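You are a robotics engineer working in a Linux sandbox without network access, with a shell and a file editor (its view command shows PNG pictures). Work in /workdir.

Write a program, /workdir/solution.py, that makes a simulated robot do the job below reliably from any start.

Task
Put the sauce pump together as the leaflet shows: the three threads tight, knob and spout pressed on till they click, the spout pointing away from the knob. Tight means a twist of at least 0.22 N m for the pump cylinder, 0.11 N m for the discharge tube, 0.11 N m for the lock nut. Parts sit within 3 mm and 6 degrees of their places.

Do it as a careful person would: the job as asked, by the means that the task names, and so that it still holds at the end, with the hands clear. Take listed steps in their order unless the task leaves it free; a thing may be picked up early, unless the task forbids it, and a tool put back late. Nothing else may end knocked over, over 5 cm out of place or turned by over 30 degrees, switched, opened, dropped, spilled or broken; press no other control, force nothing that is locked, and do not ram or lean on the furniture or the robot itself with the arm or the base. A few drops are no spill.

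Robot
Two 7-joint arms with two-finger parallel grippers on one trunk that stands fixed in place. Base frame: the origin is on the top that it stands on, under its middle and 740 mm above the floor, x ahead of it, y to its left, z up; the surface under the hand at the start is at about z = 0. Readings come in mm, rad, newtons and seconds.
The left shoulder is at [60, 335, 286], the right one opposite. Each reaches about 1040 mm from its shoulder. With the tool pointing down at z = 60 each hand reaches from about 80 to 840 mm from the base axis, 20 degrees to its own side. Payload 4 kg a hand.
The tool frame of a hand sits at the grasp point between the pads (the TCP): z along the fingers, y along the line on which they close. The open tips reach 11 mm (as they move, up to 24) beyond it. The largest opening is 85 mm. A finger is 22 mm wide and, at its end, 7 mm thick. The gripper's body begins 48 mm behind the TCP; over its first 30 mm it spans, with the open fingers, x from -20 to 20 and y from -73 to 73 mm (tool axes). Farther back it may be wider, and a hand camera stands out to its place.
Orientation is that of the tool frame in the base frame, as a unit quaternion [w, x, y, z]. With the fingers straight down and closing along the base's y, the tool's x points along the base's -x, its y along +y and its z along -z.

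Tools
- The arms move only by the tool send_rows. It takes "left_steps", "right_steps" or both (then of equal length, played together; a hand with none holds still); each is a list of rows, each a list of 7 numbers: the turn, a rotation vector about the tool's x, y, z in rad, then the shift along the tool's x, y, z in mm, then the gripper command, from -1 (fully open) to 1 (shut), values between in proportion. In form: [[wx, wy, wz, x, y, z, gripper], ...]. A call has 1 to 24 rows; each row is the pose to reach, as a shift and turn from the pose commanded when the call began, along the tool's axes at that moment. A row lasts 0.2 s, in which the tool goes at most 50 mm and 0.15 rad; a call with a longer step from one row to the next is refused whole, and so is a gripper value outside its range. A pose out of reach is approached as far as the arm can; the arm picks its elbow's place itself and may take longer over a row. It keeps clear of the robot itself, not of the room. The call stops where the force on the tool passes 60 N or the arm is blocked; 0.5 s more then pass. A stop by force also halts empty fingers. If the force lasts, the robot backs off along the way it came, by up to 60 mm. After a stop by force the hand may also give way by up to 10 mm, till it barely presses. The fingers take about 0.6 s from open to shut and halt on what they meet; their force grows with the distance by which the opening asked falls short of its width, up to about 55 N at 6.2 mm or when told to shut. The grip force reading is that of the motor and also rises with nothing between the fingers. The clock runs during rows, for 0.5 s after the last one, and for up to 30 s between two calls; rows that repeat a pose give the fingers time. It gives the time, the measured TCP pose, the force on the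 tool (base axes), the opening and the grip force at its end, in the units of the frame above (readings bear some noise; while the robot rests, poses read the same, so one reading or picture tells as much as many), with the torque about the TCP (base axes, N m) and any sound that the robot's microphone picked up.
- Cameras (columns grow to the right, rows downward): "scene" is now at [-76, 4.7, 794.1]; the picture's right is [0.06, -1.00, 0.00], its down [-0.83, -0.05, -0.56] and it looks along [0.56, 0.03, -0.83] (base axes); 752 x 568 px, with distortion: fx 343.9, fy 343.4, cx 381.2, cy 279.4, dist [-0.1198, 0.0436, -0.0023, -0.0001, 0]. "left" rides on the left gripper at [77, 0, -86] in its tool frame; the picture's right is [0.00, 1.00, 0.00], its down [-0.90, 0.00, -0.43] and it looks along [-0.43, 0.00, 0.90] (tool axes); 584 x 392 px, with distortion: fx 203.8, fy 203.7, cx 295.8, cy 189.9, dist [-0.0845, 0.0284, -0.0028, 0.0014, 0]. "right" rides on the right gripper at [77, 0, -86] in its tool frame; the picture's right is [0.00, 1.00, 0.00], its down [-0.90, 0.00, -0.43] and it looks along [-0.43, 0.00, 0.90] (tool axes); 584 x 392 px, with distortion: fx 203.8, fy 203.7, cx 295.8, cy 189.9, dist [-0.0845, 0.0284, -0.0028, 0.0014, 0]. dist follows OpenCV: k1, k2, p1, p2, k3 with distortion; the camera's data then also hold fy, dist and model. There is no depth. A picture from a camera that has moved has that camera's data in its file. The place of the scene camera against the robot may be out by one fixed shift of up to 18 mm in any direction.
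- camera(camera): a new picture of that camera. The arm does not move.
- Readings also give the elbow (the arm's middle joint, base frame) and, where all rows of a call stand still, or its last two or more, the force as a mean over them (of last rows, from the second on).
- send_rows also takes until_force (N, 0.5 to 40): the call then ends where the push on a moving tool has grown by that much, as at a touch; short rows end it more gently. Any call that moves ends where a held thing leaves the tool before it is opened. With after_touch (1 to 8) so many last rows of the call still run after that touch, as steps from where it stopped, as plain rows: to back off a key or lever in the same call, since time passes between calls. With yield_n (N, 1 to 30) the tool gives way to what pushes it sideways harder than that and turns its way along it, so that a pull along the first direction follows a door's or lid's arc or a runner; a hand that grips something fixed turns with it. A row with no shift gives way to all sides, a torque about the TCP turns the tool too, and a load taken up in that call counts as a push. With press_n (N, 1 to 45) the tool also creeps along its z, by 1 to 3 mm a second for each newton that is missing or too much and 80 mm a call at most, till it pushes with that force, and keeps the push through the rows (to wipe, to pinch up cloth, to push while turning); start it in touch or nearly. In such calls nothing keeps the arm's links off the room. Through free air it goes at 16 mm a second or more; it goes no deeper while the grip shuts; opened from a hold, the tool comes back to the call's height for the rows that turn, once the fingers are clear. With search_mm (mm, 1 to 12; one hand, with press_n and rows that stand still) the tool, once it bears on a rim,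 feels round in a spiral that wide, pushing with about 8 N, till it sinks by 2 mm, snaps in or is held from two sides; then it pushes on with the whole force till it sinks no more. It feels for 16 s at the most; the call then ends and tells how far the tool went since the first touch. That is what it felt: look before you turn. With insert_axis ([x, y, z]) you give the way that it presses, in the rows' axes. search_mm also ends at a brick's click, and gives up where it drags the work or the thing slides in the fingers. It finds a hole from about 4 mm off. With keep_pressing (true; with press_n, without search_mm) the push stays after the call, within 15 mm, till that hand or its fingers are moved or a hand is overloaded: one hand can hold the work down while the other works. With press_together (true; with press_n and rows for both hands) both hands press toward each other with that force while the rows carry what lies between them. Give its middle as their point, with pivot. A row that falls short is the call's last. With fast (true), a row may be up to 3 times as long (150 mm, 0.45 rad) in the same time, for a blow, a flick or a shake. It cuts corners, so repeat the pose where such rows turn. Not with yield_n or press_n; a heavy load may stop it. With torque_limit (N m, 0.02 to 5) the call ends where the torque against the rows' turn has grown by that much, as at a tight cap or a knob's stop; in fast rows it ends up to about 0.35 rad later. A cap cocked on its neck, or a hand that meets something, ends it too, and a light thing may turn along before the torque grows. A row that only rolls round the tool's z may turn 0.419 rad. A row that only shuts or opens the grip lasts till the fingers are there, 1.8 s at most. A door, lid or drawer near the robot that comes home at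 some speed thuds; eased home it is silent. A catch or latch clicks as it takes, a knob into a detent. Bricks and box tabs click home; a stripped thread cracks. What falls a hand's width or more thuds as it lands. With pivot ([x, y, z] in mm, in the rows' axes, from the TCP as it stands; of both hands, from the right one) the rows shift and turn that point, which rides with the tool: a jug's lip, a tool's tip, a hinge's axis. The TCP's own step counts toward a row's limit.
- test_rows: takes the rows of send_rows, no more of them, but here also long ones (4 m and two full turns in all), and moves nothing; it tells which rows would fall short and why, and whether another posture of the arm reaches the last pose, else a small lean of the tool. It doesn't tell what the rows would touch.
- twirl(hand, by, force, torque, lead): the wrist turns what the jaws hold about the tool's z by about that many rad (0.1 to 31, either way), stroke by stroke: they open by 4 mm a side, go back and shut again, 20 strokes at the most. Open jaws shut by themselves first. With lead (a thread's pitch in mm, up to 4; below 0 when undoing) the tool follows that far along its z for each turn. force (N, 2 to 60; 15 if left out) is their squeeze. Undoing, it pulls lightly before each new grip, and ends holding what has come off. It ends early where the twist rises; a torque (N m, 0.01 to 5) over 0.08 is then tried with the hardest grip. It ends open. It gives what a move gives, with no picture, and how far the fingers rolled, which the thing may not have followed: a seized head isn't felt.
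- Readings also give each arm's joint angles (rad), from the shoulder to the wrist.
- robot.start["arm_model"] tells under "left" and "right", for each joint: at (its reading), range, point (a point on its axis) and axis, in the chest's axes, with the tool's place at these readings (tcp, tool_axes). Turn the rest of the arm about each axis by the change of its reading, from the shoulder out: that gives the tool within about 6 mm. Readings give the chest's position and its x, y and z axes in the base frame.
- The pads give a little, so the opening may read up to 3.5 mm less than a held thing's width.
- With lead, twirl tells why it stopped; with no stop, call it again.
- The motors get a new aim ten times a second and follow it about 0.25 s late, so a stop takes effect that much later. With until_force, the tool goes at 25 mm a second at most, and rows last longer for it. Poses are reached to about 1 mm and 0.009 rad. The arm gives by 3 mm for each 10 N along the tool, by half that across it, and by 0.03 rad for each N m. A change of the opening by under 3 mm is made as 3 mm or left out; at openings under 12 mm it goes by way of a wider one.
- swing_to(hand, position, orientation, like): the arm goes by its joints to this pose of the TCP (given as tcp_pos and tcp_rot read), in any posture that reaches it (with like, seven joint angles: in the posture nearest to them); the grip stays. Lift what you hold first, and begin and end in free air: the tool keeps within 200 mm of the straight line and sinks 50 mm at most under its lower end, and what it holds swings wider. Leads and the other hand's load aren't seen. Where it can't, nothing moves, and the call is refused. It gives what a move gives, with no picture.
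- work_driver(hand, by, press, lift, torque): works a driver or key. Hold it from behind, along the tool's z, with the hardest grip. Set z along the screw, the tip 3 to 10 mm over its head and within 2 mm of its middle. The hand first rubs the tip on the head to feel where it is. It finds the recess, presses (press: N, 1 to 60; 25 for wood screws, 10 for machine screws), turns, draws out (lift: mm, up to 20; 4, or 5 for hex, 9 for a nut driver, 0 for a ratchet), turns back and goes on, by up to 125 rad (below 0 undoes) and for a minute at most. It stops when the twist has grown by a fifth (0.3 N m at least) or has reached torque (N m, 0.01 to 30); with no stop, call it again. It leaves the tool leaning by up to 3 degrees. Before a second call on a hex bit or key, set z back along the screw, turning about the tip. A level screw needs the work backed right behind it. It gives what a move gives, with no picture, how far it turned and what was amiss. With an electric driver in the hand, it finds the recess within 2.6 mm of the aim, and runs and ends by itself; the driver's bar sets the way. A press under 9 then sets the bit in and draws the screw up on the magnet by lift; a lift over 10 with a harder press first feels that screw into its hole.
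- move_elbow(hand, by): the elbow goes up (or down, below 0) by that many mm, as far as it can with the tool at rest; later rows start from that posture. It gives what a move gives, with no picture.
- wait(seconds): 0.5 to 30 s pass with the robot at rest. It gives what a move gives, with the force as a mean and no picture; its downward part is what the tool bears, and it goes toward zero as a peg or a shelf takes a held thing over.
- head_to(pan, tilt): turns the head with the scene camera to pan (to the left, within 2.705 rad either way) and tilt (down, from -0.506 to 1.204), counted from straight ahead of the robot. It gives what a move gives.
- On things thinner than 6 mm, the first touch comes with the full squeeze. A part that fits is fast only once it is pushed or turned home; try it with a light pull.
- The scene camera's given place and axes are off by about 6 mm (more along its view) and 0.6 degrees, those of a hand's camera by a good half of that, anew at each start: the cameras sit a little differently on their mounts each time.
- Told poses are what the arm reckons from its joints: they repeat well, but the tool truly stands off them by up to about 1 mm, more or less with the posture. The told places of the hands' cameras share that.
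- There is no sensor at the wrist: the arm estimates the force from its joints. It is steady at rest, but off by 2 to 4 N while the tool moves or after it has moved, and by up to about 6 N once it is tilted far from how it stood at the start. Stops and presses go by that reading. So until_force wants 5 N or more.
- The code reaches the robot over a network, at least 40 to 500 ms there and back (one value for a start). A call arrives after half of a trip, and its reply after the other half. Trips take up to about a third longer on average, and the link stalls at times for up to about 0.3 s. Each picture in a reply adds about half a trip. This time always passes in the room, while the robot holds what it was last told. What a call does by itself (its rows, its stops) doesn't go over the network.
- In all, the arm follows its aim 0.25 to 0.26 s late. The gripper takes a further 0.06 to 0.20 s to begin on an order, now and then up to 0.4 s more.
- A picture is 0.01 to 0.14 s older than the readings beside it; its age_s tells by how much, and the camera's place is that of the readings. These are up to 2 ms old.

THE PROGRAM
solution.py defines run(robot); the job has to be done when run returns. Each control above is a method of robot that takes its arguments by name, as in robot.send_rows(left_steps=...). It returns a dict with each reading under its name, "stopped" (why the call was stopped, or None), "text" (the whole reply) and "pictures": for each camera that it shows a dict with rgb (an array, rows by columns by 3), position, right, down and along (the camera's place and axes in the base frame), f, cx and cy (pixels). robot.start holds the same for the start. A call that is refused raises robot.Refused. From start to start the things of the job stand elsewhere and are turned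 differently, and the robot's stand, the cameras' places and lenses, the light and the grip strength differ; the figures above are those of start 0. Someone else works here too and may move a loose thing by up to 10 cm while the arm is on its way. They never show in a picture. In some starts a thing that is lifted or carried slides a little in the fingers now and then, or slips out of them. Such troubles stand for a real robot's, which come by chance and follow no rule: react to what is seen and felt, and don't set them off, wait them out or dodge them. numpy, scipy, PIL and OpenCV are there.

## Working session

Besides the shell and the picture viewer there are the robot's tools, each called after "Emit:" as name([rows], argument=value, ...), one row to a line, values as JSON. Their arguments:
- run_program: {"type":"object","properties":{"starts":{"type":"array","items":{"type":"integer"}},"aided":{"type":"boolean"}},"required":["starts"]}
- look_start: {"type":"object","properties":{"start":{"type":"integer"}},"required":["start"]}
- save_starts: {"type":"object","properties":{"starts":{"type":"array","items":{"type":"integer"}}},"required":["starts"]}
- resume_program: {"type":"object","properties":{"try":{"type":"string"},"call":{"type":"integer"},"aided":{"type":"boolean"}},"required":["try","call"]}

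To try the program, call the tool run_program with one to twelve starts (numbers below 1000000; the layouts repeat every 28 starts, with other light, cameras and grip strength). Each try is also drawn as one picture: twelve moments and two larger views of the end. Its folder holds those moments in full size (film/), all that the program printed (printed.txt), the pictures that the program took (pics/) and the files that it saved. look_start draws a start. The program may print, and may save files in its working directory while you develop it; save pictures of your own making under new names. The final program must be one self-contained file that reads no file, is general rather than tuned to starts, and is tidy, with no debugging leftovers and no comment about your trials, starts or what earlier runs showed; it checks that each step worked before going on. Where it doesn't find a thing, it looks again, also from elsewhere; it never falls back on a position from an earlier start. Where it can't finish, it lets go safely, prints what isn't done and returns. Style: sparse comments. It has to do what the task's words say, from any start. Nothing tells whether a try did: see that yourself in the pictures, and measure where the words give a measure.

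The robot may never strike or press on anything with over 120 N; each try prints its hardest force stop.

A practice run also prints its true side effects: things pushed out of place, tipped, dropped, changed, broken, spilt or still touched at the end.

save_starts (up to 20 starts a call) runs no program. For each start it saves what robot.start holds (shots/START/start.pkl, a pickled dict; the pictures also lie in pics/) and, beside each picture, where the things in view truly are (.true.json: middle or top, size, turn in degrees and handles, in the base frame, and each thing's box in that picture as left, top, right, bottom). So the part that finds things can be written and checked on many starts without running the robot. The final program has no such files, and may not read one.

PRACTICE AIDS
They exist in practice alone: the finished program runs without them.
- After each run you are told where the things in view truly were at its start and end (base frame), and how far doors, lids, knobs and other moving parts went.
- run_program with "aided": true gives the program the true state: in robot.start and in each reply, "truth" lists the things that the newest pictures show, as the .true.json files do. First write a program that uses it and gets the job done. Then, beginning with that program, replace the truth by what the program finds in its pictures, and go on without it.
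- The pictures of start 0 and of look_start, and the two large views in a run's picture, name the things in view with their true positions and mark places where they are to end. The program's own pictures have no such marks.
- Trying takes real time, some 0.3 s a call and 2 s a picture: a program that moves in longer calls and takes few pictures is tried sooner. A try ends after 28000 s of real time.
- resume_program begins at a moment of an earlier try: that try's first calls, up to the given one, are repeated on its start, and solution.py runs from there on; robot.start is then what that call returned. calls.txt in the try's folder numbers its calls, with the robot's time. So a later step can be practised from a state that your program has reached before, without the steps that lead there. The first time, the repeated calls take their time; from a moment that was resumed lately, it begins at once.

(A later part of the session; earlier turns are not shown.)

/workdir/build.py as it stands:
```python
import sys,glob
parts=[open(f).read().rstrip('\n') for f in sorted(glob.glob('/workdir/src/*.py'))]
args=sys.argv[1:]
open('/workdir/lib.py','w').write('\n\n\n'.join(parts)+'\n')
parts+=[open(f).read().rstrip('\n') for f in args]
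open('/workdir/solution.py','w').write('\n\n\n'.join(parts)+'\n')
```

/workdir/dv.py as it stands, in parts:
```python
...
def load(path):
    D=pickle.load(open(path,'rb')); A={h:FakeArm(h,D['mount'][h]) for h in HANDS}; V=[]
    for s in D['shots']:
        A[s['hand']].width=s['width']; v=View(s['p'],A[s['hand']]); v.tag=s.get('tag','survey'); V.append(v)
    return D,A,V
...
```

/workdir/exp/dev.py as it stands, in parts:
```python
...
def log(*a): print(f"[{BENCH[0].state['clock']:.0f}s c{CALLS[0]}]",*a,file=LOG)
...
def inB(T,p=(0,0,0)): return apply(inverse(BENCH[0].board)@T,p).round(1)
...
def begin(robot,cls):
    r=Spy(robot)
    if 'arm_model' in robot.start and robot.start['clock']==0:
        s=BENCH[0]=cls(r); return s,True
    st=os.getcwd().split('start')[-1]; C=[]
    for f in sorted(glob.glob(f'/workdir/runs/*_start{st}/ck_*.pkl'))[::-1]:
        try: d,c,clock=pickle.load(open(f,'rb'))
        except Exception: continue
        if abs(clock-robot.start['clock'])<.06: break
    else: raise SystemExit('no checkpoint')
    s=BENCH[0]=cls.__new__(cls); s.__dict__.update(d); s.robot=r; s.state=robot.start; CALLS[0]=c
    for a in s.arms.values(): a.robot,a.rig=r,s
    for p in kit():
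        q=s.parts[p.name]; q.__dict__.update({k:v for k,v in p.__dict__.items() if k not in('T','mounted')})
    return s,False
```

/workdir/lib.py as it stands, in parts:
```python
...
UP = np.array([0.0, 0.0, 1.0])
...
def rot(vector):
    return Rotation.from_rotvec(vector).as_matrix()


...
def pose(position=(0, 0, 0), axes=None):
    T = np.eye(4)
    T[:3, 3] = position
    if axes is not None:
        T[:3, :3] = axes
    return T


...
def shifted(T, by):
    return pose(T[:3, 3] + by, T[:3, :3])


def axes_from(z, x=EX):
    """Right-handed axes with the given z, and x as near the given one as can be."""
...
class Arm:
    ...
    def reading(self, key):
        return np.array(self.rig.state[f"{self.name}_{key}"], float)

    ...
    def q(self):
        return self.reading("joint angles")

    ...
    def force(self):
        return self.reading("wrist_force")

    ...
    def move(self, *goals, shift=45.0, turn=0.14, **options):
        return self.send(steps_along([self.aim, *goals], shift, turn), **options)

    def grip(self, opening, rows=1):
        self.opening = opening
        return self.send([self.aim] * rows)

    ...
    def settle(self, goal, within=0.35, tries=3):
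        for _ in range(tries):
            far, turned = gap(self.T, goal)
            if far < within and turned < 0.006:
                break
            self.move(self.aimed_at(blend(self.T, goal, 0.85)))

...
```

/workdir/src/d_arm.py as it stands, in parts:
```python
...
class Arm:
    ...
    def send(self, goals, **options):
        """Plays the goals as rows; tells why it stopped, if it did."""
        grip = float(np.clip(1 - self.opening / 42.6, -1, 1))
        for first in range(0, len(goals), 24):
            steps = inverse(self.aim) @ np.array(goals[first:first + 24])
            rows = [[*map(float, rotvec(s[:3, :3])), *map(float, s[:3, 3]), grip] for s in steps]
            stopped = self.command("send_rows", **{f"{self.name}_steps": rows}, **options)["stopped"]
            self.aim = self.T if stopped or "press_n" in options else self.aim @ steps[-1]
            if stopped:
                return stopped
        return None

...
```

```bash
cd /workdir && cat runs/015_start8/log.txt | cut -c1-420
```

```text
[379s c163] start tcp [-24.6  -1.2 120.6] F [ 1.  -2.5 -0.7] M [0.4, 0.16, 0.05] w 40.0 q7 0.578 g 35.2
[380s c164] down 0 tcp [-25.1  -0.9 118.6] F [-0.2 -2.7 -3.3] M [0.11, 0.09, 0.1] w 40.0 q7 0.579 g 34.5
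[381s c165] down 1 tcp [-25.1  -1.  118.5] F [-1.5 -0.9 -0.3] M [0.14, 0.06, 0.18] w 39.5 q7 0.579 g 34.3
[383s c166] down 2 tcp [-25.1  -1.3 118.3] F [-2.2 -0.4  3.6] M [0.14, 0.13, 0.15] w 39.5 q7 0.579 g 34.0
[384s c167] down 3 tcp [-25.2  -1.4 118.3] F [-3.1  0.1  5.7] M [0.16, 0.14, 0.15] w 39.5 q7 0.579 g 33.7
[385s c168] down 4 tcp [-25.2  -1.4 118.3] F [-3.6  0.5  7.2] M [0.18, 0.15, 0.16] w 39.5 q7 0.579 g 33.9
[385s c169] [{'name': 'cylinder seal', 'centre': [504.0, -27.0, 29.0], 'size': [45.0, 45.0, 5.0], 'yaw': 119.0, 'tilt': 0, 'foot_top_z': [26.0, 31.0]}, {'name': 'pump cylinder', 'centre': [503.0, -26.0, 79.0], 'size': [41.0, 41.0, 85.0], 'yaw': 158.0, 'tilt': 0, 'foot_top_z': [37.0, 122.0]}]
[385s c169] taken
[385s c169] bottom [-24.3  -0.9  38.7]
[387s c170] turn 0 tcp [-25.1  -1.2 118.1] F [-3.8 -0.4  6.8] M [0.39, 0.16, 0.05] w 39.5 q7 0.845 g 34.5
[389s c171] turn 1 tcp [-25.4  -1.2 117.9] F [-0.5  0.2  5.9] M [0.36, 0.26, 0.15] w 39.5 q7 1.096 g 34.5
[391s c172] turn 2 tcp [-25.2  -1.1 117.7] F [-1.7  0.6  7.5] M [0.3, 0.18, 0.03] w 39.5 q7 1.346 g 33.7
[392s c173] turn 3 tcp [-25.1  -1.1 117.6] F [-3.5  2.9  8.3] M [0.11, 0.19, 0.17] w 39.5 q7 1.599 g 34.6
[394s c174] turn 4 tcp [-24.9  -1.2 117.5] F [-3.9  0.5  9.2] M [0.44, 0.13, 0.1] w 39.5 q7 1.859 g 34.3
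[395s c175] turn 5 tcp [-25.   -1.4 117.4] F [-1.7  0.1  7. ] M [0.38, 0.05, 0.05] w 39.5 q7 2.115 g 34.3
[397s c176] turn 6 tcp [-24.8  -1.5 117.3] F [-1.1  2.7  8.3] M [0.14, 0.37, 0.13] w 39.5 q7 2.365 g 34.0
[398s c177] turn 7 tcp [-24.9  -1.8 117.2] F [-2.3  0.1  4.7] M [0.35, 0.02, -0.03] w 39.5 q7 2.625 g 34.2
[398s c178] [{'name': 'cylinder seal', 'centre': [505.0, -27.0, 29.0], 'size': [45.0, 45.0, 5.0], 'yaw': 118.0, 'tilt': 0, 'foot_top_z': [26.0, 31.0]}, {'name': 'pump cylinder', 'centre': [504.0, -27.0, 79.0], 'size': [41.0, 41.0, 85.0], 'yaw': 20.0, 'tilt': 0, 'foot_top_z': [36.0, 121.0]}]
[398s c179]   > twirl {'hand': 'left', 'by': 6.0, 'lead': 2.0, 'torque': 0.3} fingers rolled: 6.004 | strokes: 3
[431s c179] clock: 431.4
left_tcp_pos: [505.1, -26.9, 115.0]
left_tcp_rot: [0.002, 0.081, 0.997, -0.006]
left_wrist_force: [0.5, -1.2, 0.5]
left_mean force: [0.37, -1.0, 0.4]
left_torque: [0.2, 0.12, 0.06]
left_grip_width: 59.9
left_gripper_force: 0.0
left_joint angles: [0.349, 0.88, -0.639, 1.306, 0.531, 1.114, 2.265]
left_elbow: [364.9, 226.0, 557.0]
right_tcp_pos: [419.8, -521.2, 377.3]
right_tcp_rot: [0.001, -0.002, 1.0, 0.002]
right_wrist_force: [-1.0, 1.0, 1.4]
right_mean force: [-1.03, 0.99, 1.35]
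right_torque: [-0.02, -0.14, 0.08]
right_grip_width: 58.0
right_gripper_force: 0.1
right_joint angles: [0.367, 0.394, 1.312, 1.405, -0.386, 1.628, -2.234]
right_elbow: [220.1, -280.0, 672.0]
chest position: [-0.0, -0.0, 285.8]
chest axes: [[1.0, 0.0, 0.0], [0.0, 1.0, 0.0], [0.0, 0.0, 1.0]]
head pan, tilt: [0.0, 0.941]
fingers rolled: 6.004
strokes: 3
[431s c179] twirl 0 tcp [-26.6  -2.1 114.9] F [ 0.5 -1.2  0.5] M [0.2, 0.12, 0.06] w 59.9 q7 2.265 g 0.0
[431s c180] [{'name': 'cylinder seal', 'centre': [505.0, -28.0, 29.0], 'size': [45.0, 45.0, 5.0], 'yaw': 117.0, 'tilt': 0, 'foot_top_z': [26.0, 31.0]}, {'name': 'pump cylinder', 'centre': [504.0, -27.0, 77.0], 'size': [41.0, 41.0, 85.0], 'yaw': 36.0, 'tilt': 0, 'foot_top_z': [34.0, 119.0]}]
[431s c181]   > twirl {'hand': 'left', 'by': 6.0, 'lead': 2.0, 'torque': 0.3} fingers rolled: 6.004 | strokes: 3
[464s c181] clock: 464.2
left_tcp_pos: [505.0, -25.7, 113.5]
left_tcp_rot: [0.0, -0.065, 0.998, -0.011]
left_wrist_force: [-0.4, -1.3, 0.7]
left_mean force: [-0.2, -1.67, 0.97]
left_torque: [0.24, -0.03, 0.1]
left_grip_width: 59.9
left_gripper_force: 0.1
left_joint angles: [0.335, 0.881, -0.651, 1.314, 0.534, 1.103, 1.974]
left_elbow: [367.1, 230.0, 556.2]
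right_tcp_pos: [419.8, -521.2, 377.3]
right_tcp_rot: [0.001, -0.002, 1.0, 0.002]
right_wrist_force: [-1.2, 1.0, 1.3]
right_mean force: [-1.17, 0.93, 1.29]
right_torque: [-0.02, -0.17, 0.05]
right_grip_width: 58.0
right_gripper_force: 0.1
right_joint angles: [0.367, 0.394, 1.312, 1.405, -0.386, 1.628, -2.236]
right_elbow: [220.1, -280.0, 672.0]
chest position: [-0.0, -0.0, 285.8]
chest axes: [[1.0, 0.0, 0.0], [0.0, 1.0, 0.0], [0.0, 0.0, 1.0]]
head pan, tilt: [0.0, 0.941]
fingers rolled: 6.004
strokes: 3
[464s c181] twirl 1 tcp [-25.7  -2.9 113.4] F [-0.4 -1.3  0.7] M [0.24, -0.03, 0.1] w 59.9 q7 1.974 g 0.1
[464s c182] [{'name': 'cylinder seal', 'centre': [505.0, -27.0, 29.0], 'size': [45.0, 45.0, 5.0], 'yaw': 118.0, 'tilt': 0, 'foot_top_z': [26.0, 31.0]}, {'name': 'pump cylinder', 'centre': [505.0, -27.0, 75.0], 'size': [41.0, 41.0, 85.0], 'yaw': 52.0, 'tilt': 0, 'foot_top_z': [32.0, 117.0]}]
[464s c183]   > twirl {'hand': 'left', 'by': 6.0, 'lead': 2.0, 'torque': 0.3} fingers rolled: 4.677 | strokes: 4 | stopped: the twist at the wrist rose to the torque asked for
[507s c183] clock: 506.9
left_tcp_pos: [507.0, -26.2, 112.3]
left_tcp_rot: [-0.011, -0.694, 0.72, -0.01]
left_wrist_force: [0.5, -1.6, -0.1]
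left_mean force: [0.51, -1.47, -0.15]
left_torque: [0.19, 0.1, -0.03]
left_grip_width: 59.9
left_gripper_force: 0.1
left_joint angles: [0.485, 0.813, -0.325, 1.319, 0.246, 1.031, 0.77]
left_elbow: [332.0, 193.0, 576.0]
right_tcp_pos: [419.8, -521.2, 377.3]
right_tcp_rot: [0.001, -0.002, 1.0, 0.002]
right_wrist_force: [-1.1, 1.0, 1.2]
right_mean force: [-1.05, 0.97, 1.18]
right_torque: [-0.02, -0.16, 0.07]
right_grip_width: 58.0
right_gripper_force: 0.0
right_joint angles: [0.367, 0.394, 1.312, 1.405, -0.386, 1.628, -2.236]
right_elbow: [220.1, -280.0, 672.0]
chest position: [-0.0, -0.0, 285.8]
chest axes: [[1.0, 0.0, 0.0], [0.0, 1.0, 0.0], [0.0, 0.0, 1.0]]
head pan, tilt: [0.0, 0.941]
fingers rolled: 4.677
strokes: 4
stopped: the twist at the wrist rose to the torque asked for
[507s c183] twirl 2 tcp [-27.5  -3.9 112.2] F [ 0.5 -1.6 -0.1] M [0.19, 0.1, -0.03] w 59.9 q7 0.77 g 0.1
[507s c184] [{'name': 'cylinder seal', 'centre': [507.0, -25.0, 28.0], 'size': [45.0, 45.0, 5.0], 'yaw': 65.0, 'tilt': 0, 'foot_top_z': [26.0, 31.0]}, {'name': 'pump cylinder', 'centre': [507.0, -24.0, 73.0], 'size': [41.0, 41.0, 85.0], 'yaw': 103.0, 'tilt': 0, 'foot_top_z': [31.0, 116.0]}]
```

View /workdir/runs/015_start8/film.png

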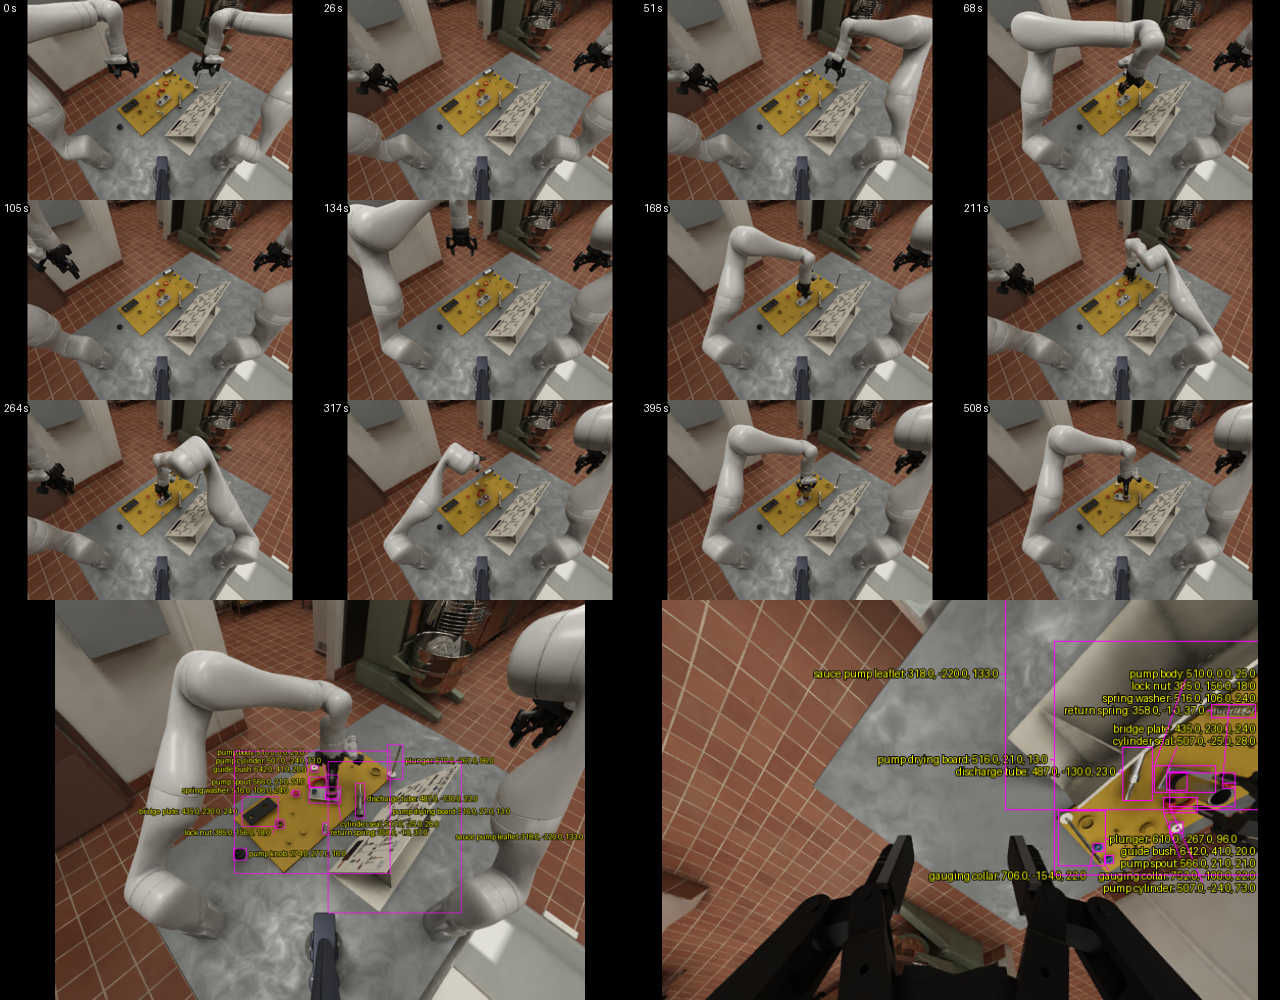

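```bash
cd /workdir && tail -24 runs/015_start8/calls.txt | tr '\n' ';'; python3 - <<'EOF'
import json
T=json.load(open('truths.json'))
print(type(T), list(T)[:5] if isinstance(T,dict) else len(T))
import glob
for i in list(range(0,30))+[34,56]:
    try: d=json.load(open(f'shots/{i}/pics/000_scene.true.json'))
    except Exception as e: continue
    print(i,[(t['name'][:9],t['centre'],t['yaw']) for t in d['things'] if t['name'] in('pump body','pump drying board')])
EOF
```

```text
161 376.6 s send_rows;162 377.8 s send_rows;163 379.0 s send_rows;164 380.2 s send_rows;165 381.4 s send_rows;166 382.7 s send_rows;167 383.8 s send_rows;168 385.0 s send_rows;169 385.4 s camera;170 387.4 s send_rows;171 389.1 s send_rows;172 390.6 s send_rows;173 392.3 s send_rows;174 393.8 s send_rows;175 395.4 s send_rows;176 396.9 s send_rows;177 398.5 s send_rows;178 398.9 s camera;179 431.4 s twirl;180 431.9 s camera;181 464.2 s twirl;182 464.6 s camera;183 506.9 s twirl;184 507.4 s camera;<class 'dict'> ['0', '1', '2', '3', '4']
0 []
1 []
2 []
3 []
4 []
5 []
7 [('pump body', [469.0, 25.0, 25.0], 135.0)]
8 [('pump body', [484.0, -10.0, 25.0], 135.0)]
9 []
10 []
11 [('pump body', [504.0, -10.0, 25.0], 135.0)]
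12 []
13 []
14 []
15 []
16 [('pump body', [520.0, -46.0, 25.0], 135.0)]
17 [('pump dryi', [536.0, 21.0, 13.0], 135.0)]
18 []
19 []
20 []
21 [('pump dryi', [445.0, 21.0, 13.0], 135.0)]
22 []
23 []
24 []
25 []
26 [('pump dryi', [536.0, -49.0, 13.0], 135.0)]
27 []
28 []
29 []
34 []
56 []
```

```bash
cd /workdir && python3 - <<'EOF'
s=open('exp/dev.py').read()
old=s[s.index("    for f in sorted(glob.glob(f'/workdir/runs/*_start{st}/ck_*.pkl'))[::-1]:"):s.index("    s=BENCH[0]=cls.__new__")]
new='''    for f in sorted(glob.glob(f'/workdir/runs/*_start{st}/ck_*.pkl'))[::-1]:
        try: d,c,clock=pickle.load(open(f,'rb'))
        except Exception: continue
        if abs(clock-robot.start['clock'])<.06: break
        if clock<robot.start['clock']: C.append((f.split('/')[-2],clock,f))
    else:
        d,c,clock=pickle.load(open(max(C)[2],'rb')); print('approximate checkpoint',max(C))
'''
open('exp/dev.py','w').write(s.replace(old,new))
EOF
cat > exp/x2.py <<'EOF'
def truth(s,cam,*names):
    T=s.robot.camera(camera=cam).get('truth') or []
    return [(t['name'][5:9],t['centre'],t['yaw'],t['tilt']) for t in T if t['name'] in names]
def st(s,arm,tag='',*more):
    log(tag,'tcp',inB(arm.T),'yaw %.1f'%np.degrees(np.arctan2(arm.T[1,0],arm.T[0,0])),'F',arm.force,'M',arm.reading('torque').round(3).tolist(),'w',arm.width,'q7',arm.q[6],'g',s.state[arm.name+'_gripper_force'],*more)
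def run(robot):
    s,fresh=begin(robot,Handler)
    try:
        arm=s.arms['left']; arm.aim=arm.T; arm.opening=60
        N=('pump cylinder','pump body')
        st(s,arm,'start',truth(s,'left',*N))
        arm.move(arm.aim@pose(axes=rot(UP*-2.0)),turn=0.4)
        arm.settle(pose((507,-24,112),axes_from(-UP,arm.T[:3,0])))
        st(s,arm,'back')
        for k in range(6):
            arm.move(arm.aim@pose(axes=rot(UP*0.05))); st(s,arm,f'free {k}')
        arm.grip(0.); st(s,arm,'grip',truth(s,'left',*N))
        for k in range(12):
            arm.move(shifted(arm.aim,-1.5*UP))
            if arm.force[2]>35: break
        st(s,arm,'pressed',truth(s,'left',*N))
        for k in range(16):
            arm.move(arm.aim@pose(axes=rot(UP*0.08))); st(s,arm,f'turn {k}',truth(s,'left',*N))
    except Exception: log(traceback.format_exc()); print(traceback.format_exc()[-400:])
EOF
python3 build.py exp/dev.py exp/x2.py
```

```text
(no output)
```

Emit:
resume_program(try="015_start8", call=184, aided=true)

```text
start 8: the program ran to its end; ended at 565 s after 54 calls; force stops 0; side effects: sp cylinder is still touched; picture: runs/016_start8/film.png
truly, at the start (base frame, mm): large valve ball middle [386.0, 27.0, 20.0], turned 72.0 degrees; cylinder seal middle [651.0, -28.0, 23.0], turned 135.0 degrees; plunger middle [610.0, -267.0, 96.0], turned 67.0 degrees; bridge plate middle [435.0, 230.0, 24.0], turned 135.0 degrees; guide bush middle [642.0, 41.0, 20.0], turned -141.0 degrees; gauging collar middle [752.0, -108.0, 22.0], turned 135.0 degrees; gauging collar middle [706.0, -154.0, 22.0], turned 135.0 degrees; return spring middle [358.0, -1.0, 37.0], turned 37.0 degrees; spring washer middle [516.0, 106.0, 24.0], turned 135.0 degrees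; pump cylinder middle [772.0, -51.0, 33.0], turned -140.0 degrees; discharge tube middle [487.0, -130.0, 23.0], turned -84.0 degrees; lock nut middle [385.0, 156.0, 18.0], turned -30.0 degrees; pump knob middle [274.0, 277.0, 16.0], turned -16.0 degrees; pump spout middle [553.0, 14.0, 21.0], turned 164.0 degrees; sauce pump leaflet middle [318.0, -220.0, 133.0], turned 140.0 degrees; pump body middle [484.0, -10.0, 25.0], turned 135.0 degrees
truly, at the end (base frame, mm): small valve ball middle [538.0, 29.0, 33.0], turned -158.0 degrees; cylinder seal middle [508.0, -26.0, 28.0], turned 42.0 degrees; plunger middle [610.0, -267.0, 96.0], turned 67.0 degrees; bridge plate middle [435.0, 230.0, 24.0], turned 135.0 degrees; guide bush middle [642.0, 41.0, 20.0], turned -141.0 degrees; gauging collar middle [752.0, -108.0, 22.0], turned 135.0 degrees; gauging collar middle [706.0, -154.0, 22.0], turned 135.0 degrees; return spring middle [358.0, -1.0, 37.0], turned 37.0 degrees; spring washer middle [516.0, 106.0, 24.0], turned 135.0 degrees; pump cylinder middle [508.0, -25.0, 73.0], turned 79.0 degrees; discharge tube middle [487.0, -130.0, 23.0], turned -84.0 degrees; lock nut middle [385.0, 156.0, 18.0], turned -30.0 degrees; pump knob middle [274.0, 277.0, 16.0], turned -16.0 degrees; pump spout middle [572.0, 21.0, 21.0], turned 113.0 degrees; pump body middle [520.0, -4.0, 25.0], turned 61.0 degrees; pump drying board middle [516.0, 21.0, 13.0], turned 135.0 degrees
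approximate checkpoint ('014_start8', 379.0, '/workdir/runs/014_start8/ck_163.pkl')
^^^^
  File "solution.py", line 30, in rotvec
    return Rotation.from_matrix(matrix).as_rotvec()
           ~~~~~~~~~~~~~~~~~~~~^^^^^^^^
  File "scipy/spatial/transform/_rotation.pyx", line 1143, in scipy.spatial.transform._rotation.Rotation.from_matrix
ValueError: Non-positive determinant (left-handed or null coordinate frame) in rotation matrix 0: [[ 0.  0. -0.]
 [ 0.  0. -0.]
 [-0. -0.  0.]].
```

```bash
cd /workdir && cat runs/016_start8/log.txt | cut -c1-300
```

```text
[507s c164] start tcp [-27.6  -4.1 112.3] yaw -92.1 F [ 0.6 -1.6 -0.1] M [0.19, 0.09, -0.03] w 59.9 q7 0.77 g 0.0 [('cyli', [507.0, -24.0, 73.0], 103.0, 0), ('body', [510.0, 0.0, 25.0], 82.0, 0)]
[514s c168] back tcp [-26.6  -5.  112.1] yaw 23.0 F [ 0.2 -1.1 -1.1] M [0.27, 0.11, -0.02] w 59.9 q7 -0.463 g 0.0
[515s c169] free 0 tcp [-25.6  -5.6 111.5] yaw 19.8 F [-1.  -2.1  0.3] M [0.46, -0.08, 0.01] w 59.9 q7 -0.41 g 0.1
[516s c170] free 1 tcp [-26.   -5.5 111.6] yaw 17.2 F [-1.6 -2.3 -0.2] M [0.32, -0.25, 0.11] w 59.9 q7 -0.372 g 0.1
[518s c171] free 2 tcp [-26.1  -5.7 111.4] yaw 14.4 F [-0.3 -2.2 -0.3] M [0.45, 0.01, 0.1] w 59.9 q7 -0.326 g 0.0
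[519s c172] free 3 tcp [-26.2  -5.5 111.5] yaw 11.7 F [ 0.3 -1.2 -1.2] M [0.32, 0.07, 0.05] w 59.9 q7 -0.284 g 0.0
[520s c173] free 4 tcp [-26.   -5.  111.4] yaw 8.5 F [-0.9 -1.3  0.9] M [0.24, -0.01, -0.07] w 59.9 q7 -0.234 g 0.0
[521s c174] free 5 tcp [-26.1  -5.2 112.4] yaw 5.6 F [ 0.4 -2.7  0.5] M [0.48, 0.12, 0.04] w 59.9 q7 -0.19 g 0.1
[523s c176] grip tcp [-25.6  -5.2 111.9] yaw 5.6 F [ 0.7 -1.6  0.7] M [0.18, 0.11, 0.08] w 40.9 q7 -0.187 g 41.3 [('cyli', [507.0, -24.0, 73.0], 103.0, 0), ('body', [510.0, 0.0, 25.0], 82.0, 0)]
[538s c189] pressed tcp [-26.9  -6.  107.3] yaw 5.3 F [-3.8  2.5 22.9] M [0.21, 0.24, -0.09] w 40.3 q7 -0.171 g 41.8 [('cyli', [508.0, -25.0, 73.0], 103.0, 0), ('body', [511.0, -1.0, 25.0], 82.0, 0)]
[540s c191] turn 0 tcp [-27.3  -6.3 104.6] yaw 1.1 F [-1.8  2.3 17.1] M [0.03, 0.08, 0.14] w 40.0 q7 -0.101 g 40.3 [('cyli', [508.0, -25.0, 73.0], 103.0, 0), ('body', [511.0, -1.0, 25.0], 83.0, 0)]
[542s c193] turn 1 tcp [-27.3  -6.3 103.3] yaw -2.6 F [-3.8 -0.5 13.9] M [0.28, -0.29, 0.59] w 39.5 q7 -0.044 g 38.4 [('cyli', [508.0, -25.0, 73.0], 103.0, 0), ('body', [511.0, -1.0, 25.0], 82.0, 0)]
[544s c195] turn 2 tcp [-27.6  -6.3 102.6] yaw -6.7 F [-2.4 -0.5 14.9] M [0.25, -0.13, 0.83] w 40.0 q7 0.017 g 40.4 [('cyli', [508.0, -25.0, 73.0], 101.0, 0), ('body', [511.0, -1.0, 25.0], 82.0, 0)]
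[545s c197] turn 3 tcp [-27.8  -6.5 101.4] yaw -11.3 F [ 0.  -0.6 14.4] M [0.2, 0.37, 0.69] w 40.3 q7 0.101 g 41.7 [('cyli', [508.0, -25.0, 73.0], 101.0, 0), ('body', [511.0, -1.0, 25.0], 82.0, 0)]
[547s c199] turn 4 tcp [-27.8  -6.  100.4] yaw -16.4 F [ 1.1 -2.4 12.7] M [0.16, 0.15, 0.6] w 40.9 q7 0.182 g 41.7 [('cyli', [508.0, -25.0, 73.0], 101.0, 0), ('body', [511.0, -1.0, 25.0], 82.0, 0)]
[549s c201] turn 5 tcp [-27.6  -5.9  99.8] yaw -21.0 F [ 0.5 -0.8  9.1] M [0.1, -0.05, 0.45] w 40.9 q7 0.255 g 41.4 [('cyli', [508.0, -25.0, 73.0], 100.0, 0), ('body', [511.0, -1.0, 25.0], 82.0, 0)]
[551s c203] turn 6 tcp [-27.3  -5.9  99.1] yaw -25.7 F [ 2.1 -2.6  7.5] M [0.42, 0.16, 0.38] w 40.9 q7 0.326 g 41.2 [('cyli', [508.0, -25.0, 73.0], 100.0, 0), ('body', [511.0, -1.0, 25.0], 82.0, 0)]
[553s c205] turn 7 tcp [-27.2  -5.8  98.6] yaw -30.5 F [-0.5 -1.5  8.3] M [0.37, 0.01, 0.22] w 40.0 q7 0.4 g 40.7 [('cyli', [508.0, -25.0, 73.0], 100.0, 0), ('body', [511.0, -1.0, 25.0], 82.0, 0)]
[555s c207] turn 8 tcp [-27.3  -5.6  97.9] yaw -35.0 F [-0.8 -1.6  6.9] M [0.44, -0.14, 0.27] w 39.5 q7 0.478 g 38.6 [('cyli', [508.0, -25.0, 73.0], 100.0, 0), ('body', [511.0, -1.0, 25.0], 82.0, 0)]
[556s c209] turn 9 tcp [-27.6  -5.9  97.8] yaw -39.2 F [ 3.2 -3.6  5.2] M [0.19, 0.27, 0.72] w 39.5 q7 0.543 g 38.3 [('cyli', [508.0, -25.0, 73.0], 97.0, 0), ('body', [513.0, -1.0, 25.0], 78.0, 0)]
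[558s c211] turn 10 tcp [-27.8  -5.6  97.7] yaw -43.8 F [ 1.2 -3.3  5.3] M [0.54, 0.28, 0.66] w 39.5 q7 0.613 g 38.1 [('cyli', [508.0, -25.0, 73.0], 92.0, 0), ('body', [515.0, -2.0, 25.0], 74.0, 0)]
[560s c213] turn 11 tcp [-27.5  -5.6  97.7] yaw -48.3 F [-0.7 -1.8  7.5] M [0.17, -0.11, 0.54] w 39.5 q7 0.677 g 37.9 [('cyli', [508.0, -25.0, 73.0], 88.0, 0), ('body', [516.0, -2.0, 25.0], 70.0, 0)]
[562s c215] turn 12 tcp [-28.3  -6.   97.9] yaw -53.4 F [ 3.3 -3.4  4.3] M [0.2, 0.36, 0.18] w 39.5 q7 0.757 g 37.8 [('cyli', [509.0, -25.0, 73.0], 83.0, 0), ('body', [519.0, -4.0, 25.0], 65.0, 0)]
[564s c217] turn 13 tcp [-27.8  -5.5  97.6] yaw -57.5 F [ 0.9 -2.1  5.8] M [0.23, 0.23, 0.54] w 39.5 q7 0.822 g 39.0 [('cyli', [508.0, -25.0, 73.0], 79.0, 0), ('body', [520.0, -4.0, 25.0], 61.0, 0)]
[564s c217] Traceback (most recent call last):
  File "solution.py", line 1690, in run
    arm.move(arm.aim@pose(axes=rot(UP*0.08))); st(s,arm,f'turn {k}',truth(s,'left',*N))
    ~~~~~~~~^^^^^^^^^^^^^^^^^^^^^^^^^^^^^^^^^
  File "solution.py", line 337, in move
    return self.send(steps_along([self.aim, *goals], shift, turn), **options)
                     ~~~~~~~~~~~^^^^^^^^^^^^^^^^^^^^^^^^^^^^^^^^^
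  File "solution.py", line 281, in steps_along
    far, turned = gap(a, b)
                  ~~~^^^^^^
  File "solution.py", line 76, in gap
    return norm(A[:3, 3] - B[:3, 3]), norm(rotvec(A[:3, :3].T @ B[:3, :3]))
                                           ~~~~~~^^^^^^^^^^^^^^^^^^^^^^^^^
  File "solution.py", line 30, in rotvec
    return Rotation.from_matrix(matrix).as_rotvec()
           ~~~~~~~~~~~~~~~~~~~~^^^^^^^^
  File "scipy/spatial/transform/_rotation.pyx", line 1143, in scipy.spatial.transform._rotation.Rotation.from_matrix
ValueError: Non-positive determinant (left-handed or null coordinate frame) in rotation matrix 0: [[ 0.  0. -0.]
 [ 0.  0. -0.]
 [-0. -0.  0.]].
```

```bash
cd /workdir && python3 - <<'EOF'
s=open('src/d_arm.py').read()
s=s.replace('''            self.aim = self.T if stopped or "press_n" in options else self.aim @ steps[-1]
''','''            last = self.aim @ steps[-1]
            self.aim = self.T if stopped or "press_n" in options else pose(last[:3, 3], axes_from(last[:3, 2], last[:3, 0]))
''')
open('src/d_arm.py','w').write(s)
EOF
cat > exp/x2.py <<'EOF'
def truth(s,cam,*names):
    T=s.robot.camera(camera=cam).get('truth') or []
    return [(t['name'][5:9],t['centre'],t['yaw'],t['tilt']) for t in T if t['name'] in names]
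def st(s,arm,tag='',*more):
    log(tag,'tcp',inB(arm.T),'yaw %.1f'%np.degrees(np.arctan2(arm.T[1,0],arm.T[0,0])),'F',arm.force,'M',arm.reading('torque').round(3).tolist(),'w',arm.width,'g',s.state[arm.name+'_gripper_force'],*more)
def run(robot):
    s,fresh=begin(robot,Handler)
    try:
        arm=s.arms['left']; arm.aim=arm.T; arm.opening=60
        N=('pump cylinder','pump body')
        arm.move(arm.aim@pose(axes=rot(UP*-2.0)),turn=0.4)
        arm.settle(pose((507,-24.5,112),axes_from(-UP,arm.T[:3,0])))
        arm.move(arm.aim@pose(axes=rot(UP*-0.6)))
        for k in range(12):
            arm.move(arm.aim@pose(axes=rot(UP*0.05))); st(s,arm,f'free {k}')
        arm.grip(0.); st(s,arm,'grip',truth(s,'left',*N))
        for k in range(12):
            arm.move(arm.aim@pose(axes=rot(UP*-0.04))); st(s,arm,f'back {k}',truth(s,'left',*N))
        for k in range(24):
            arm.move(arm.aim@pose(axes=rot(UP*0.04))); st(s,arm,f'turn {k}',truth(s,'left',*N))
        arm.move(arm.aim@pose(axes=rot(UP*-0.04)))
        for dz in (3,3,3,3,3,-3,-3,3,3,-3,-3,-3,-3,-3):
            arm.move(shifted(arm.aim,dz*UP)); st(s,arm,f'lift {dz}')
        arm.grip(60)
        for dz in (3,3,3,-3,-3,3,3,-3,-3):
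            arm.move(shifted(arm.aim,dz*UP)); st(s,arm,f'empty {dz}')
    except Exception: log(traceback.format_exc()); print(traceback.format_exc()[-400:])
EOF
python3 build.py exp/dev.py exp/x2.py
```

```text
(no output)
```

Emit:
resume_program(try="015_start8", call=184, aided=true)

```text
start 8: the program ran to its end; ended at 628 s after 116 calls; force stops 0; side effects: none; picture: runs/017_start8/film.png
truly, at the start (base frame, mm): large valve ball middle [386.0, 27.0, 20.0], turned 72.0 degrees; cylinder seal middle [651.0, -28.0, 23.0], turned 135.0 degrees; plunger middle [610.0, -267.0, 96.0], turned 67.0 degrees; bridge plate middle [435.0, 230.0, 24.0], turned 135.0 degrees; guide bush middle [642.0, 41.0, 20.0], turned -141.0 degrees; gauging collar middle [752.0, -108.0, 22.0], turned 135.0 degrees; gauging collar middle [706.0, -154.0, 22.0], turned 135.0 degrees; return spring middle [358.0, -1.0, 37.0], turned 37.0 degrees; spring washer middle [516.0, 106.0, 24.0], turned 135.0 degrees; pump cylinder middle [772.0, -51.0, 33.0], turned -140.0 degrees; discharge tube middle [487.0, -130.0, 23.0], turned -84.0 degrees; lock nut middle [385.0, 156.0, 18.0], turned -30.0 degrees; pump knob middle [274.0, 277.0, 16.0], turned -16.0 degrees; pump spout middle [553.0, 14.0, 21.0], turned 164.0 degrees; sauce pump leaflet middle [318.0, -220.0, 133.0], turned 140.0 degrees; pump body middle [484.0, -10.0, 25.0], turned 135.0 degrees
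truly, at the end (base frame, mm): small valve ball middle [545.0, 24.0, 33.0], turned -173.0 degrees; cylinder seal middle [507.0, -25.0, 28.0], turned 34.0 degrees; plunger middle [610.0, -267.0, 96.0], turned 67.0 degrees; bridge plate middle [435.0, 230.0, 24.0], turned 135.0 degrees; guide bush middle [642.0, 41.0, 20.0], turned -141.0 degrees; gauging collar middle [752.0, -108.0, 22.0], turned 135.0 degrees; gauging collar middle [706.0, -154.0, 22.0], turned 135.0 degrees; return spring middle [358.0, -1.0, 37.0], turned 37.0 degrees; spring washer middle [516.0, 106.0, 24.0], turned 135.0 degrees; pump cylinder middle [507.0, -25.0, 73.0], turned 73.0 degrees; discharge tube middle [487.0, -130.0, 23.0], turned -84.0 degrees; lock nut middle [385.0, 156.0, 18.0], turned -30.0 degrees; pump knob middle [274.0, 277.0, 16.0], turned -16.0 degrees; pump spout middle [572.0, 19.0, 21.0], turned 117.0 degrees; pump body middle [522.0, -6.0, 25.0], turned 52.0 degrees; pump drying board middle [516.0, 21.0, 13.0], turned 135.0 degrees
approximate checkpoint ('014_start8', 379.0, '/workdir/runs/014_start8/ck_163.pkl')
```

```bash
cd /workdir && cat runs/017_start8/log.txt | cut -d' ' -f3- | sed 's/\.0,/,/g; s/\.0\]/]/g' | cut -c1-300
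```

```text
free 0 tcp [-25.9  -5.8 112.6] yaw 54.3 F [ 0.1 -1.  -0.3] M [0.26, 0.06, 0.07] w 59.9 g 0.1
free 1 tcp [-26.   -5.4 111.5] yaw 51.6 F [ 1.2 -0.6 -1.3] M [0.12, 0.22, 0.13] w 59.9 g 0.2
free 2 tcp [-26.1  -5.5 112.2] yaw 48.4 F [ 0.2 -0.1  0. ] M [0.02, 0.07, 0.05] w 59.9 g 0.1
free 3 tcp [-26.1  -5.3 111.8] yaw 45.7 F [-0.8  0.2 -0.4] M [0.09, -0.09, 0.04] w 59.9 g 0.1
free 4 tcp [-25.9  -5.5 111.7] yaw 43.0 F [-0.7 -0.9  0.1] M [0.28, -0.08, 0] w 59.9 g 0.0
free 5 tcp [-25.8  -5.2 112.2] yaw 39.6 F [ 0.  -1.6 -1.2] M [0.28, 0.07, 0.08] w 59.9 g 0.0
free 6 tcp [-26.   -5.  111.9] yaw 36.8 F [-0.4 -1.6 -0.3] M [0.36, -0.04, 0.01] w 59.9 g 0.0
free 7 tcp [-26.   -5.  112.1] yaw 34.6 F [-0.3 -1.7  1. ] M [0.28, 0.07, 0.07] w 59.9 g 0.2
free 8 tcp [-26.6  -5.4 112.1] yaw 31.3 F [-0.8 -2.1  0.8] M [0.26, 0, -0.06] w 59.9 g 0.0
free 9 tcp [-26.2  -5.1 111.7] yaw 28.4 F [ 0.2 -1.7 -0.1] M [0.37, 0.16, 0.15] w 59.9 g 0.1
free 10 tcp [-25.7  -5.7 111.9] yaw 25.7 F [-1.4 -1.4  0.1] M [0.22, -0.21, -0.04] w 59.9 g 0.0
free 11 tcp [-25.8  -5.4 112.6] yaw 23.0 F [ 1.2 -3.   1. ] M [0.42, 0.2, 0.03] w 59.9 g 0.1
grip tcp [-25.8  -5.2 112.5] yaw 23.0 F [ 1.2 -3.   1.1] M [0.42, 0.22, 0.03] w 40.3 g 41.4 [('cyli', [507, -24, 73], 103, 0), ('body', [510, 0, 25], 82, 0)]
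back 0 tcp [-25.6  -4.9 112.6] yaw 24.8 F [-1.7 -2.4  0.9] M [0.41, -0.13, -0.12] w 40.0 g 40.9 [('cyli', [507, -24, 73], 103, 0), ('body', [510, 0, 25], 82, 0)]
back 1 tcp [-26.   -5.5 112.6] yaw 27.1 F [ 0.  -0.2  0.8] M [0.13, 0.22, -0.15] w 39.5 g 39.5 [('cyli', [507, -24, 73], 103, 0), ('body', [510, 0, 25], 82, 0)]
back 2 tcp [-26.1  -5.3 112.6] yaw 29.0 F [ 0.3 -1.   0. ] M [0.3, -0.02, -0.39] w 39.5 g 38.9 [('cyli', [507, -24, 73], 104, 0), ('body', [510, -1, 25], 84, 0)]
back 3 tcp [-26.1  -5.3 112.6] yaw 31.3 F [-2.5 -0.3  0.6] M [0.01, -0.15, -0.23] w 39.5 g 39.4 [('cyli', [507, -24, 73], 106, 0), ('body', [509, -1, 25], 85, 0)]
back 4 tcp [-25.9  -5.3 112.5] yaw 34.0 F [-1.   0.6  0.5] M [-0.11, 0.07, -0.03] w 39.5 g 39.2 [('cyli', [507, -24, 73], 109, 0), ('body', [508, 0, 25], 88, 0)]
back 5 tcp [-26.2  -5.5 112.5] yaw 36.0 F [ 0.  -1.8  1.7] M [0.33, 0.08, -0.24] w 39.5 g 39.3 [('cyli', [507, -24, 73], 111, 0), ('body', [508, 0, 25], 89, 0)]
back 6 tcp [-26.1  -5.4 112.5] yaw 38.2 F [0.1 1.3 0.5] M [-0.11, 0.16, -0.08] w 39.5 g 39.6 [('cyli', [507, -24, 73], 113, 0), ('body', [507, 0, 25], 90, 0)]
back 7 tcp [-26.2  -5.5 112.5] yaw 40.9 F [ 0.  -1.7  0.3] M [0.33, 0.08, -0.03] w 39.5 g 38.8 [('cyli', [507, -24, 73], 115, 0), ('body', [507, 0, 25], 90, 0)]
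back 8 tcp [-26.2  -5.5 112.6] yaw 43.4 F [ 0.1 -1.7 -0.4] M [0.18, -0.01, -0.02] w 39.5 g 39.5 [('cyli', [507, -24, 73], 118, 0), ('body', [507, 0, 25], 90, 0)]
back 9 tcp [-26.2  -5.5 112.6] yaw 45.4 F [-1.  -1.7  0.7] M [0.25, -0.07, 0.07] w 39.5 g 39.8 [('cyli', [507, -24, 73], 120, 0), ('body', [507, 0, 25], 90, 0)]
back 10 tcp [-26.2  -5.5 112.6] yaw 48.1 F [-0.8 -2.3  0.6] M [0.28, -0.04, -0.08] w 39.5 g 39.5 [('cyli', [507, -24, 73], 123, 0), ('body', [507, 0, 25], 90, 0)]
back 11 tcp [-26.2  -5.5 112.6] yaw 50.3 F [-0.2 -3.1  1.2] M [0.45, -0.04, -0.02] w 39.5 g 38.9 [('cyli', [507, -24, 73], 125, 0), ('body', [507, 0, 25], 90, 0)]
turn 0 tcp [-26.2  -5.5 112.6] yaw 48.3 F [-0.7 -0.9 -0.9] M [0.12, -0.02, 0.1] w 39.5 g 39.4 [('cyli', [507, -24, 73], 123, 0), ('body', [507, 0, 25], 90, 0)]
turn 1 tcp [-26.2  -5.5 112.6] yaw 46.0 F [ 0.3 -0.6 -0.6] M [0.03, 0.15, 0.08] w 39.5 g 38.8 [('cyli', [507, -24, 73], 121, 0), ('body', [507, 0, 25], 90, 0)]
turn 2 tcp [-26.2  -5.5 112.6] yaw 43.4 F [-0.1 -1.5 -1.5] M [0.21, 0.1, 0.02] w 39.5 g 39.4 [('cyli', [507, -24, 73], 118, 0), ('body', [507, 0, 25], 90, 0)]
turn 3 tcp [-26.2  -5.5 112.5] yaw 41.3 F [-0.9 -2.1 -0.2] M [0.33, -0.14, 0.03] w 39.5 g 39.3 [('cyli', [507, -24, 73], 116, 0), ('body', [507, 0, 25], 90, 0)]
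turn 4 tcp [-26.1  -5.4 112.5] yaw 39.3 F [-1.4 -2.7  0.8] M [0.47, -0.04, 0.34] w 39.5 g 39.0 [('cyli', [507, -24, 73], 114, 0), ('body', [507, 0, 25], 90, 0)]
turn 5 tcp [-26.1  -5.5 112.5] yaw 36.7 F [-1.5 -3.5 -0.6] M [0.55, -0.14, 0.4] w 39.5 g 39.1 [('cyli', [507, -24, 73], 111, 0), ('body', [507, 0, 25], 90, 0)]
turn 6 tcp [-26.   -5.7 112.5] yaw 34.8 F [-1.  -2.9  0.7] M [0.56, -0.06, 0.23] w 39.5 g 39.2 [('cyli', [507, -24, 73], 110, 0), ('body', [508, 0, 25], 88, 0)]
turn 7 tcp [-26.1  -5.8 112.5] yaw 32.4 F [ 1.3 -1.6  0.4] M [0.29, 0.17, 0.35] w 39.5 g 39.6 [('cyli', [507, -24, 73], 107, 0), ('body', [509, 0, 25], 86, 0)]
turn 8 tcp [-25.9  -5.9 112.5] yaw 29.8 F [-0.8 -1.   1.6] M [0.21, -0.01, 0.14] w 39.5 g 39.2 [('cyli', [507, -24, 73], 105, 0), ('body', [510, 0, 25], 84, 0)]
turn 9 tcp [-26.4  -5.7 112.2] yaw 27.8 F [-0.4 -2.5  0.7] M [0.36, -0.17, 0.26] w 39.5 g 39.2 [('cyli', [508, -24, 73], 103, 0), ('body', [511, -1, 25], 82, 0)]
turn 10 tcp [-25.6  -5.  112.2] yaw 25.7 F [-3.3 -1.3  1.1] M [0.41, -0.11, 0.23] w 39.5 g 39.3 [('cyli', [507, -24, 73], 101, 0), ('body', [511, -1, 25], 80, 0)]
turn 11 tcp [-25.6  -5.8 112.4] yaw 23.4 F [-1.1 -0.8 -1.3] M [0.2, -0.1, 0.13] w 39.5 g 39.7 [('cyli', [507, -24, 73], 99, 0), ('body', [512, 0, 25], 78, 0)]
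turn 12 tcp [-26.   -5.5 112.1] yaw 20.7 F [ 0.2 -1.5 -0.6] M [0.15, -0.05, 0.12] w 39.5 g 39.4 [('cyli', [507, -25, 73], 96, 0), ('body', [513, -1, 25], 75, 0)]
turn 13 tcp [-25.8  -5.7 112.1] yaw 18.9 F [ 0.7 -2.5 -0.5] M [0.35, 0.23, 0.2] w 39.5 g 39.6 [('cyli', [507, -24, 73], 94, 0), ('body', [514, -1, 25], 73, 0)]
turn 14 tcp [-25.7  -5.5 112.1] yaw 16.3 F [-2.2 -1.4 -0.5] M [0.3, -0.23, 0.32] w 39.5 g 39.2 [('cyli', [507, -24, 73], 92, 0), ('body', [515, -2, 25], 71, 0)]
turn 15 tcp [-25.6  -5.7 112.1] yaw 14.2 F [-1.  -0.3  0.4] M [0.16, 0.05, 0.22] w 39.5 g 39.4 [('cyli', [507, -24, 73], 90, 0), ('body', [516, -2, 25], 69, 0)]
turn 16 tcp [-25.6  -5.6 112.3] yaw 11.7 F [-0.5 -1.4  0.8] M [0.11, 0.02, 0.2] w 39.5 g 39.4 [('cyli', [507, -24, 73], 87, 0), ('body', [516, -2, 25], 67, 0)]
turn 17 tcp [-25.5  -5.8 112.3] yaw 9.4 F [-1.6 -1.4  1.4] M [0.33, -0.19, 0.24] w 39.5 g 39.3 [('cyli', [507, -24, 73], 85, 0), ('body', [517, -2, 25], 64, 0)]
turn 18 tcp [-26.6  -4.8 112.4] yaw 6.9 F [ 2.4 -2.8  0.6] M [0.39, 0.3, 0.25] w 39.5 g 39.3 [('cyli', [507, -25, 73], 83, 0), ('body', [518, -4, 25], 62, 0)]
turn 19 tcp [-26.   -4.8 112.4] yaw 5.0 F [-0.9 -3.8 -0.1] M [0.56, -0.09, 0.18] w 39.5 g 39.3 [('cyli', [507, -25, 73], 81, 0), ('body', [518, -4, 25], 60, 0)]
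turn 20 tcp [-25.8  -5.3 112.2] yaw 2.3 F [-0.7  0.  -1.1] M [-0.05, 0.21, 0.26] w 39.5 g 38.9 [('cyli', [507, -24, 73], 78, 0), ('body', [520, -4, 25], 58, 0)]
turn 21 tcp [-25.9  -5.1 112.2] yaw 0.5 F [ 0.5 -3.3 -0.7] M [0.59, -0.02, 0.43] w 39.5 g 39.1 [('cyli', [507, -25, 73], 76, 0), ('body', [520, -5, 25], 56, 0)]
turn 22 tcp [-25.7  -5.3 112.2] yaw -1.9 F [ 1.  -2.3 -0.8] M [0.63, 0.17, 0.07] w 39.5 g 38.7 [('cyli', [507, -25, 73], 74, 0), ('body', [521, -5, 25], 53, 0)]
turn 23 tcp [-25.9  -5.2 112.1] yaw -4.6 F [-1.1 -2.8  0.3] M [0.39, -0.09, 0.01] w 39.5 g 39.0 [('cyli', [507, -25, 73], 71, 0), ('body', [522, -6, 25], 51, 0)]
lift 3 tcp [-25.6  -4.9 112.2] yaw -2.5 F [-0.4 -4.2 -5.4] M [0.48, -0.29, -0.05] w 39.5 g 39.1
lift 3 tcp [-26.2  -4.8 115. ] yaw -2.4 F [-1.  -1.8 -8.8] M [0.13, 0.02, -0.06] w 39.5 g 39.2
lift 3 tcp [-26.3  -4.9 121.1] yaw -2.4 F [ 0.   0.  -9.8] M [-0.03, 0.16, -0.07] w 39.5 g 39.7
lift 3 tcp [-25.9  -5.5 123.8] yaw -2.4 F [ 1.1 -1.4 -8.9] M [0.1, 0.33, -0.15] w 39.5 g 39.3
lift 3 tcp [-25.9  -4.9 126.8] yaw -2.4 F [-0.3 -0.8 -8.2] M [0, 0.15, -0.14] w 39.5 g 39.3
lift -3 tcp [-25.7  -5.  123.4] yaw -2.4 F [-1.8 -0.9 -7.9] M [-0.04, 0.02, 0.11] w 39.5 g 39.4
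lift -3 tcp [-26.   -4.6 120.7] yaw -2.4 F [-1.4 -1.9 -8.6] M [0.14, -0.04, 0.13] w 39.5 g 39.5
lift 3 tcp [-26.1  -4.6 123.6] yaw -2.4 F [-1.4 -1.2 -7.9] M [0.05, -0.09, -0.05] w 39.5 g 38.8
lift 3 tcp [-26.   -4.6 127.1] yaw -2.4 F [-1.2 -1.5 -8.3] M [0.04, 0.01, -0.21] w 39.5 g 39.5
lift -3 tcp [-26.5  -5.2 123.5] yaw -2.3 F [ 1.4 -1.8 -5.4] M [0.24, 0.28, -0.04] w 39.5 g 39.4
lift -3 tcp [-25.9  -5.5 120.4] yaw -2.4 F [ 0.2 -1.2 -7.3] M [0.07, 0.17, 0.24] w 39.5 g 38.7
lift -3 tcp [-25.8  -5.4 118. ] yaw -2.4 F [ 1.1 -1.2 -7. ] M [0.16, 0.4, 0.25] w 39.5 g 39.5
lift -3 tcp [-25.7  -5.3 114.4] yaw -2.4 F [ 1.3 -1.9 -8.8] M [0.23, 0.43, 0.23] w 39.5 g 39.3
lift -3 tcp [-25.9  -5.1 112.2] yaw -2.4 F [ 0.2 -1.9 -6.3] M [0.15, 0.24, 0.09] w 39.5 g 39.5
empty 3 tcp [-25.7  -5.3 114.6] yaw -2.4 F [-1.  -1.7 -0.9] M [0.19, -0.07, -0.05] w 59.9 g 0.1
empty 3 tcp [-25.7  -5.3 117.9] yaw -2.4 F [-0.2 -0.9 -1.3] M [0.1, 0.06, -0.18] w 59.9 g 0.0
empty 3 tcp [-26.3  -5.8 121.4] yaw -2.4 F [ 0.4 -2.3 -1. ] M [0.36, 0.16, -0.02] w 59.9 g 0.1
empty -3 tcp [-26.1  -5.7 117.6] yaw -2.4 F [ 0.3 -2.  -1. ] M [0.27, 0.14, 0.13] w 59.9 g 0.1
empty -3 tcp [-26.   -5.8 114.7] yaw -2.4 F [-1.7 -1.4  0.5] M [0.29, -0.09, 0.19] w 59.9 g 0.0
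empty 3 tcp [-26.1  -5.7 118.6] yaw -2.4 F [-2.8 -2.1  0.8] M [0.35, -0.31, -0.02] w 59.9 g 0.1
empty 3 tcp [-25.7  -5.5 120.5] yaw -2.4 F [-1.4 -1.2  0. ] M [0.27, -0.05, -0.05] w 59.9 g 0.1
empty -3 tcp [-26.   -5.5 118.3] yaw -2.4 F [-1.3 -3.6  0.2] M [0.6, -0.23, -0.02] w 59.9 g 0.0
empty -3 tcp [-26.3  -5.4 114.8] yaw -2.4 F [ 0.3 -3.   0.7] M [0.38, 0.11, 0.14] w 59.9 g 0.1
```

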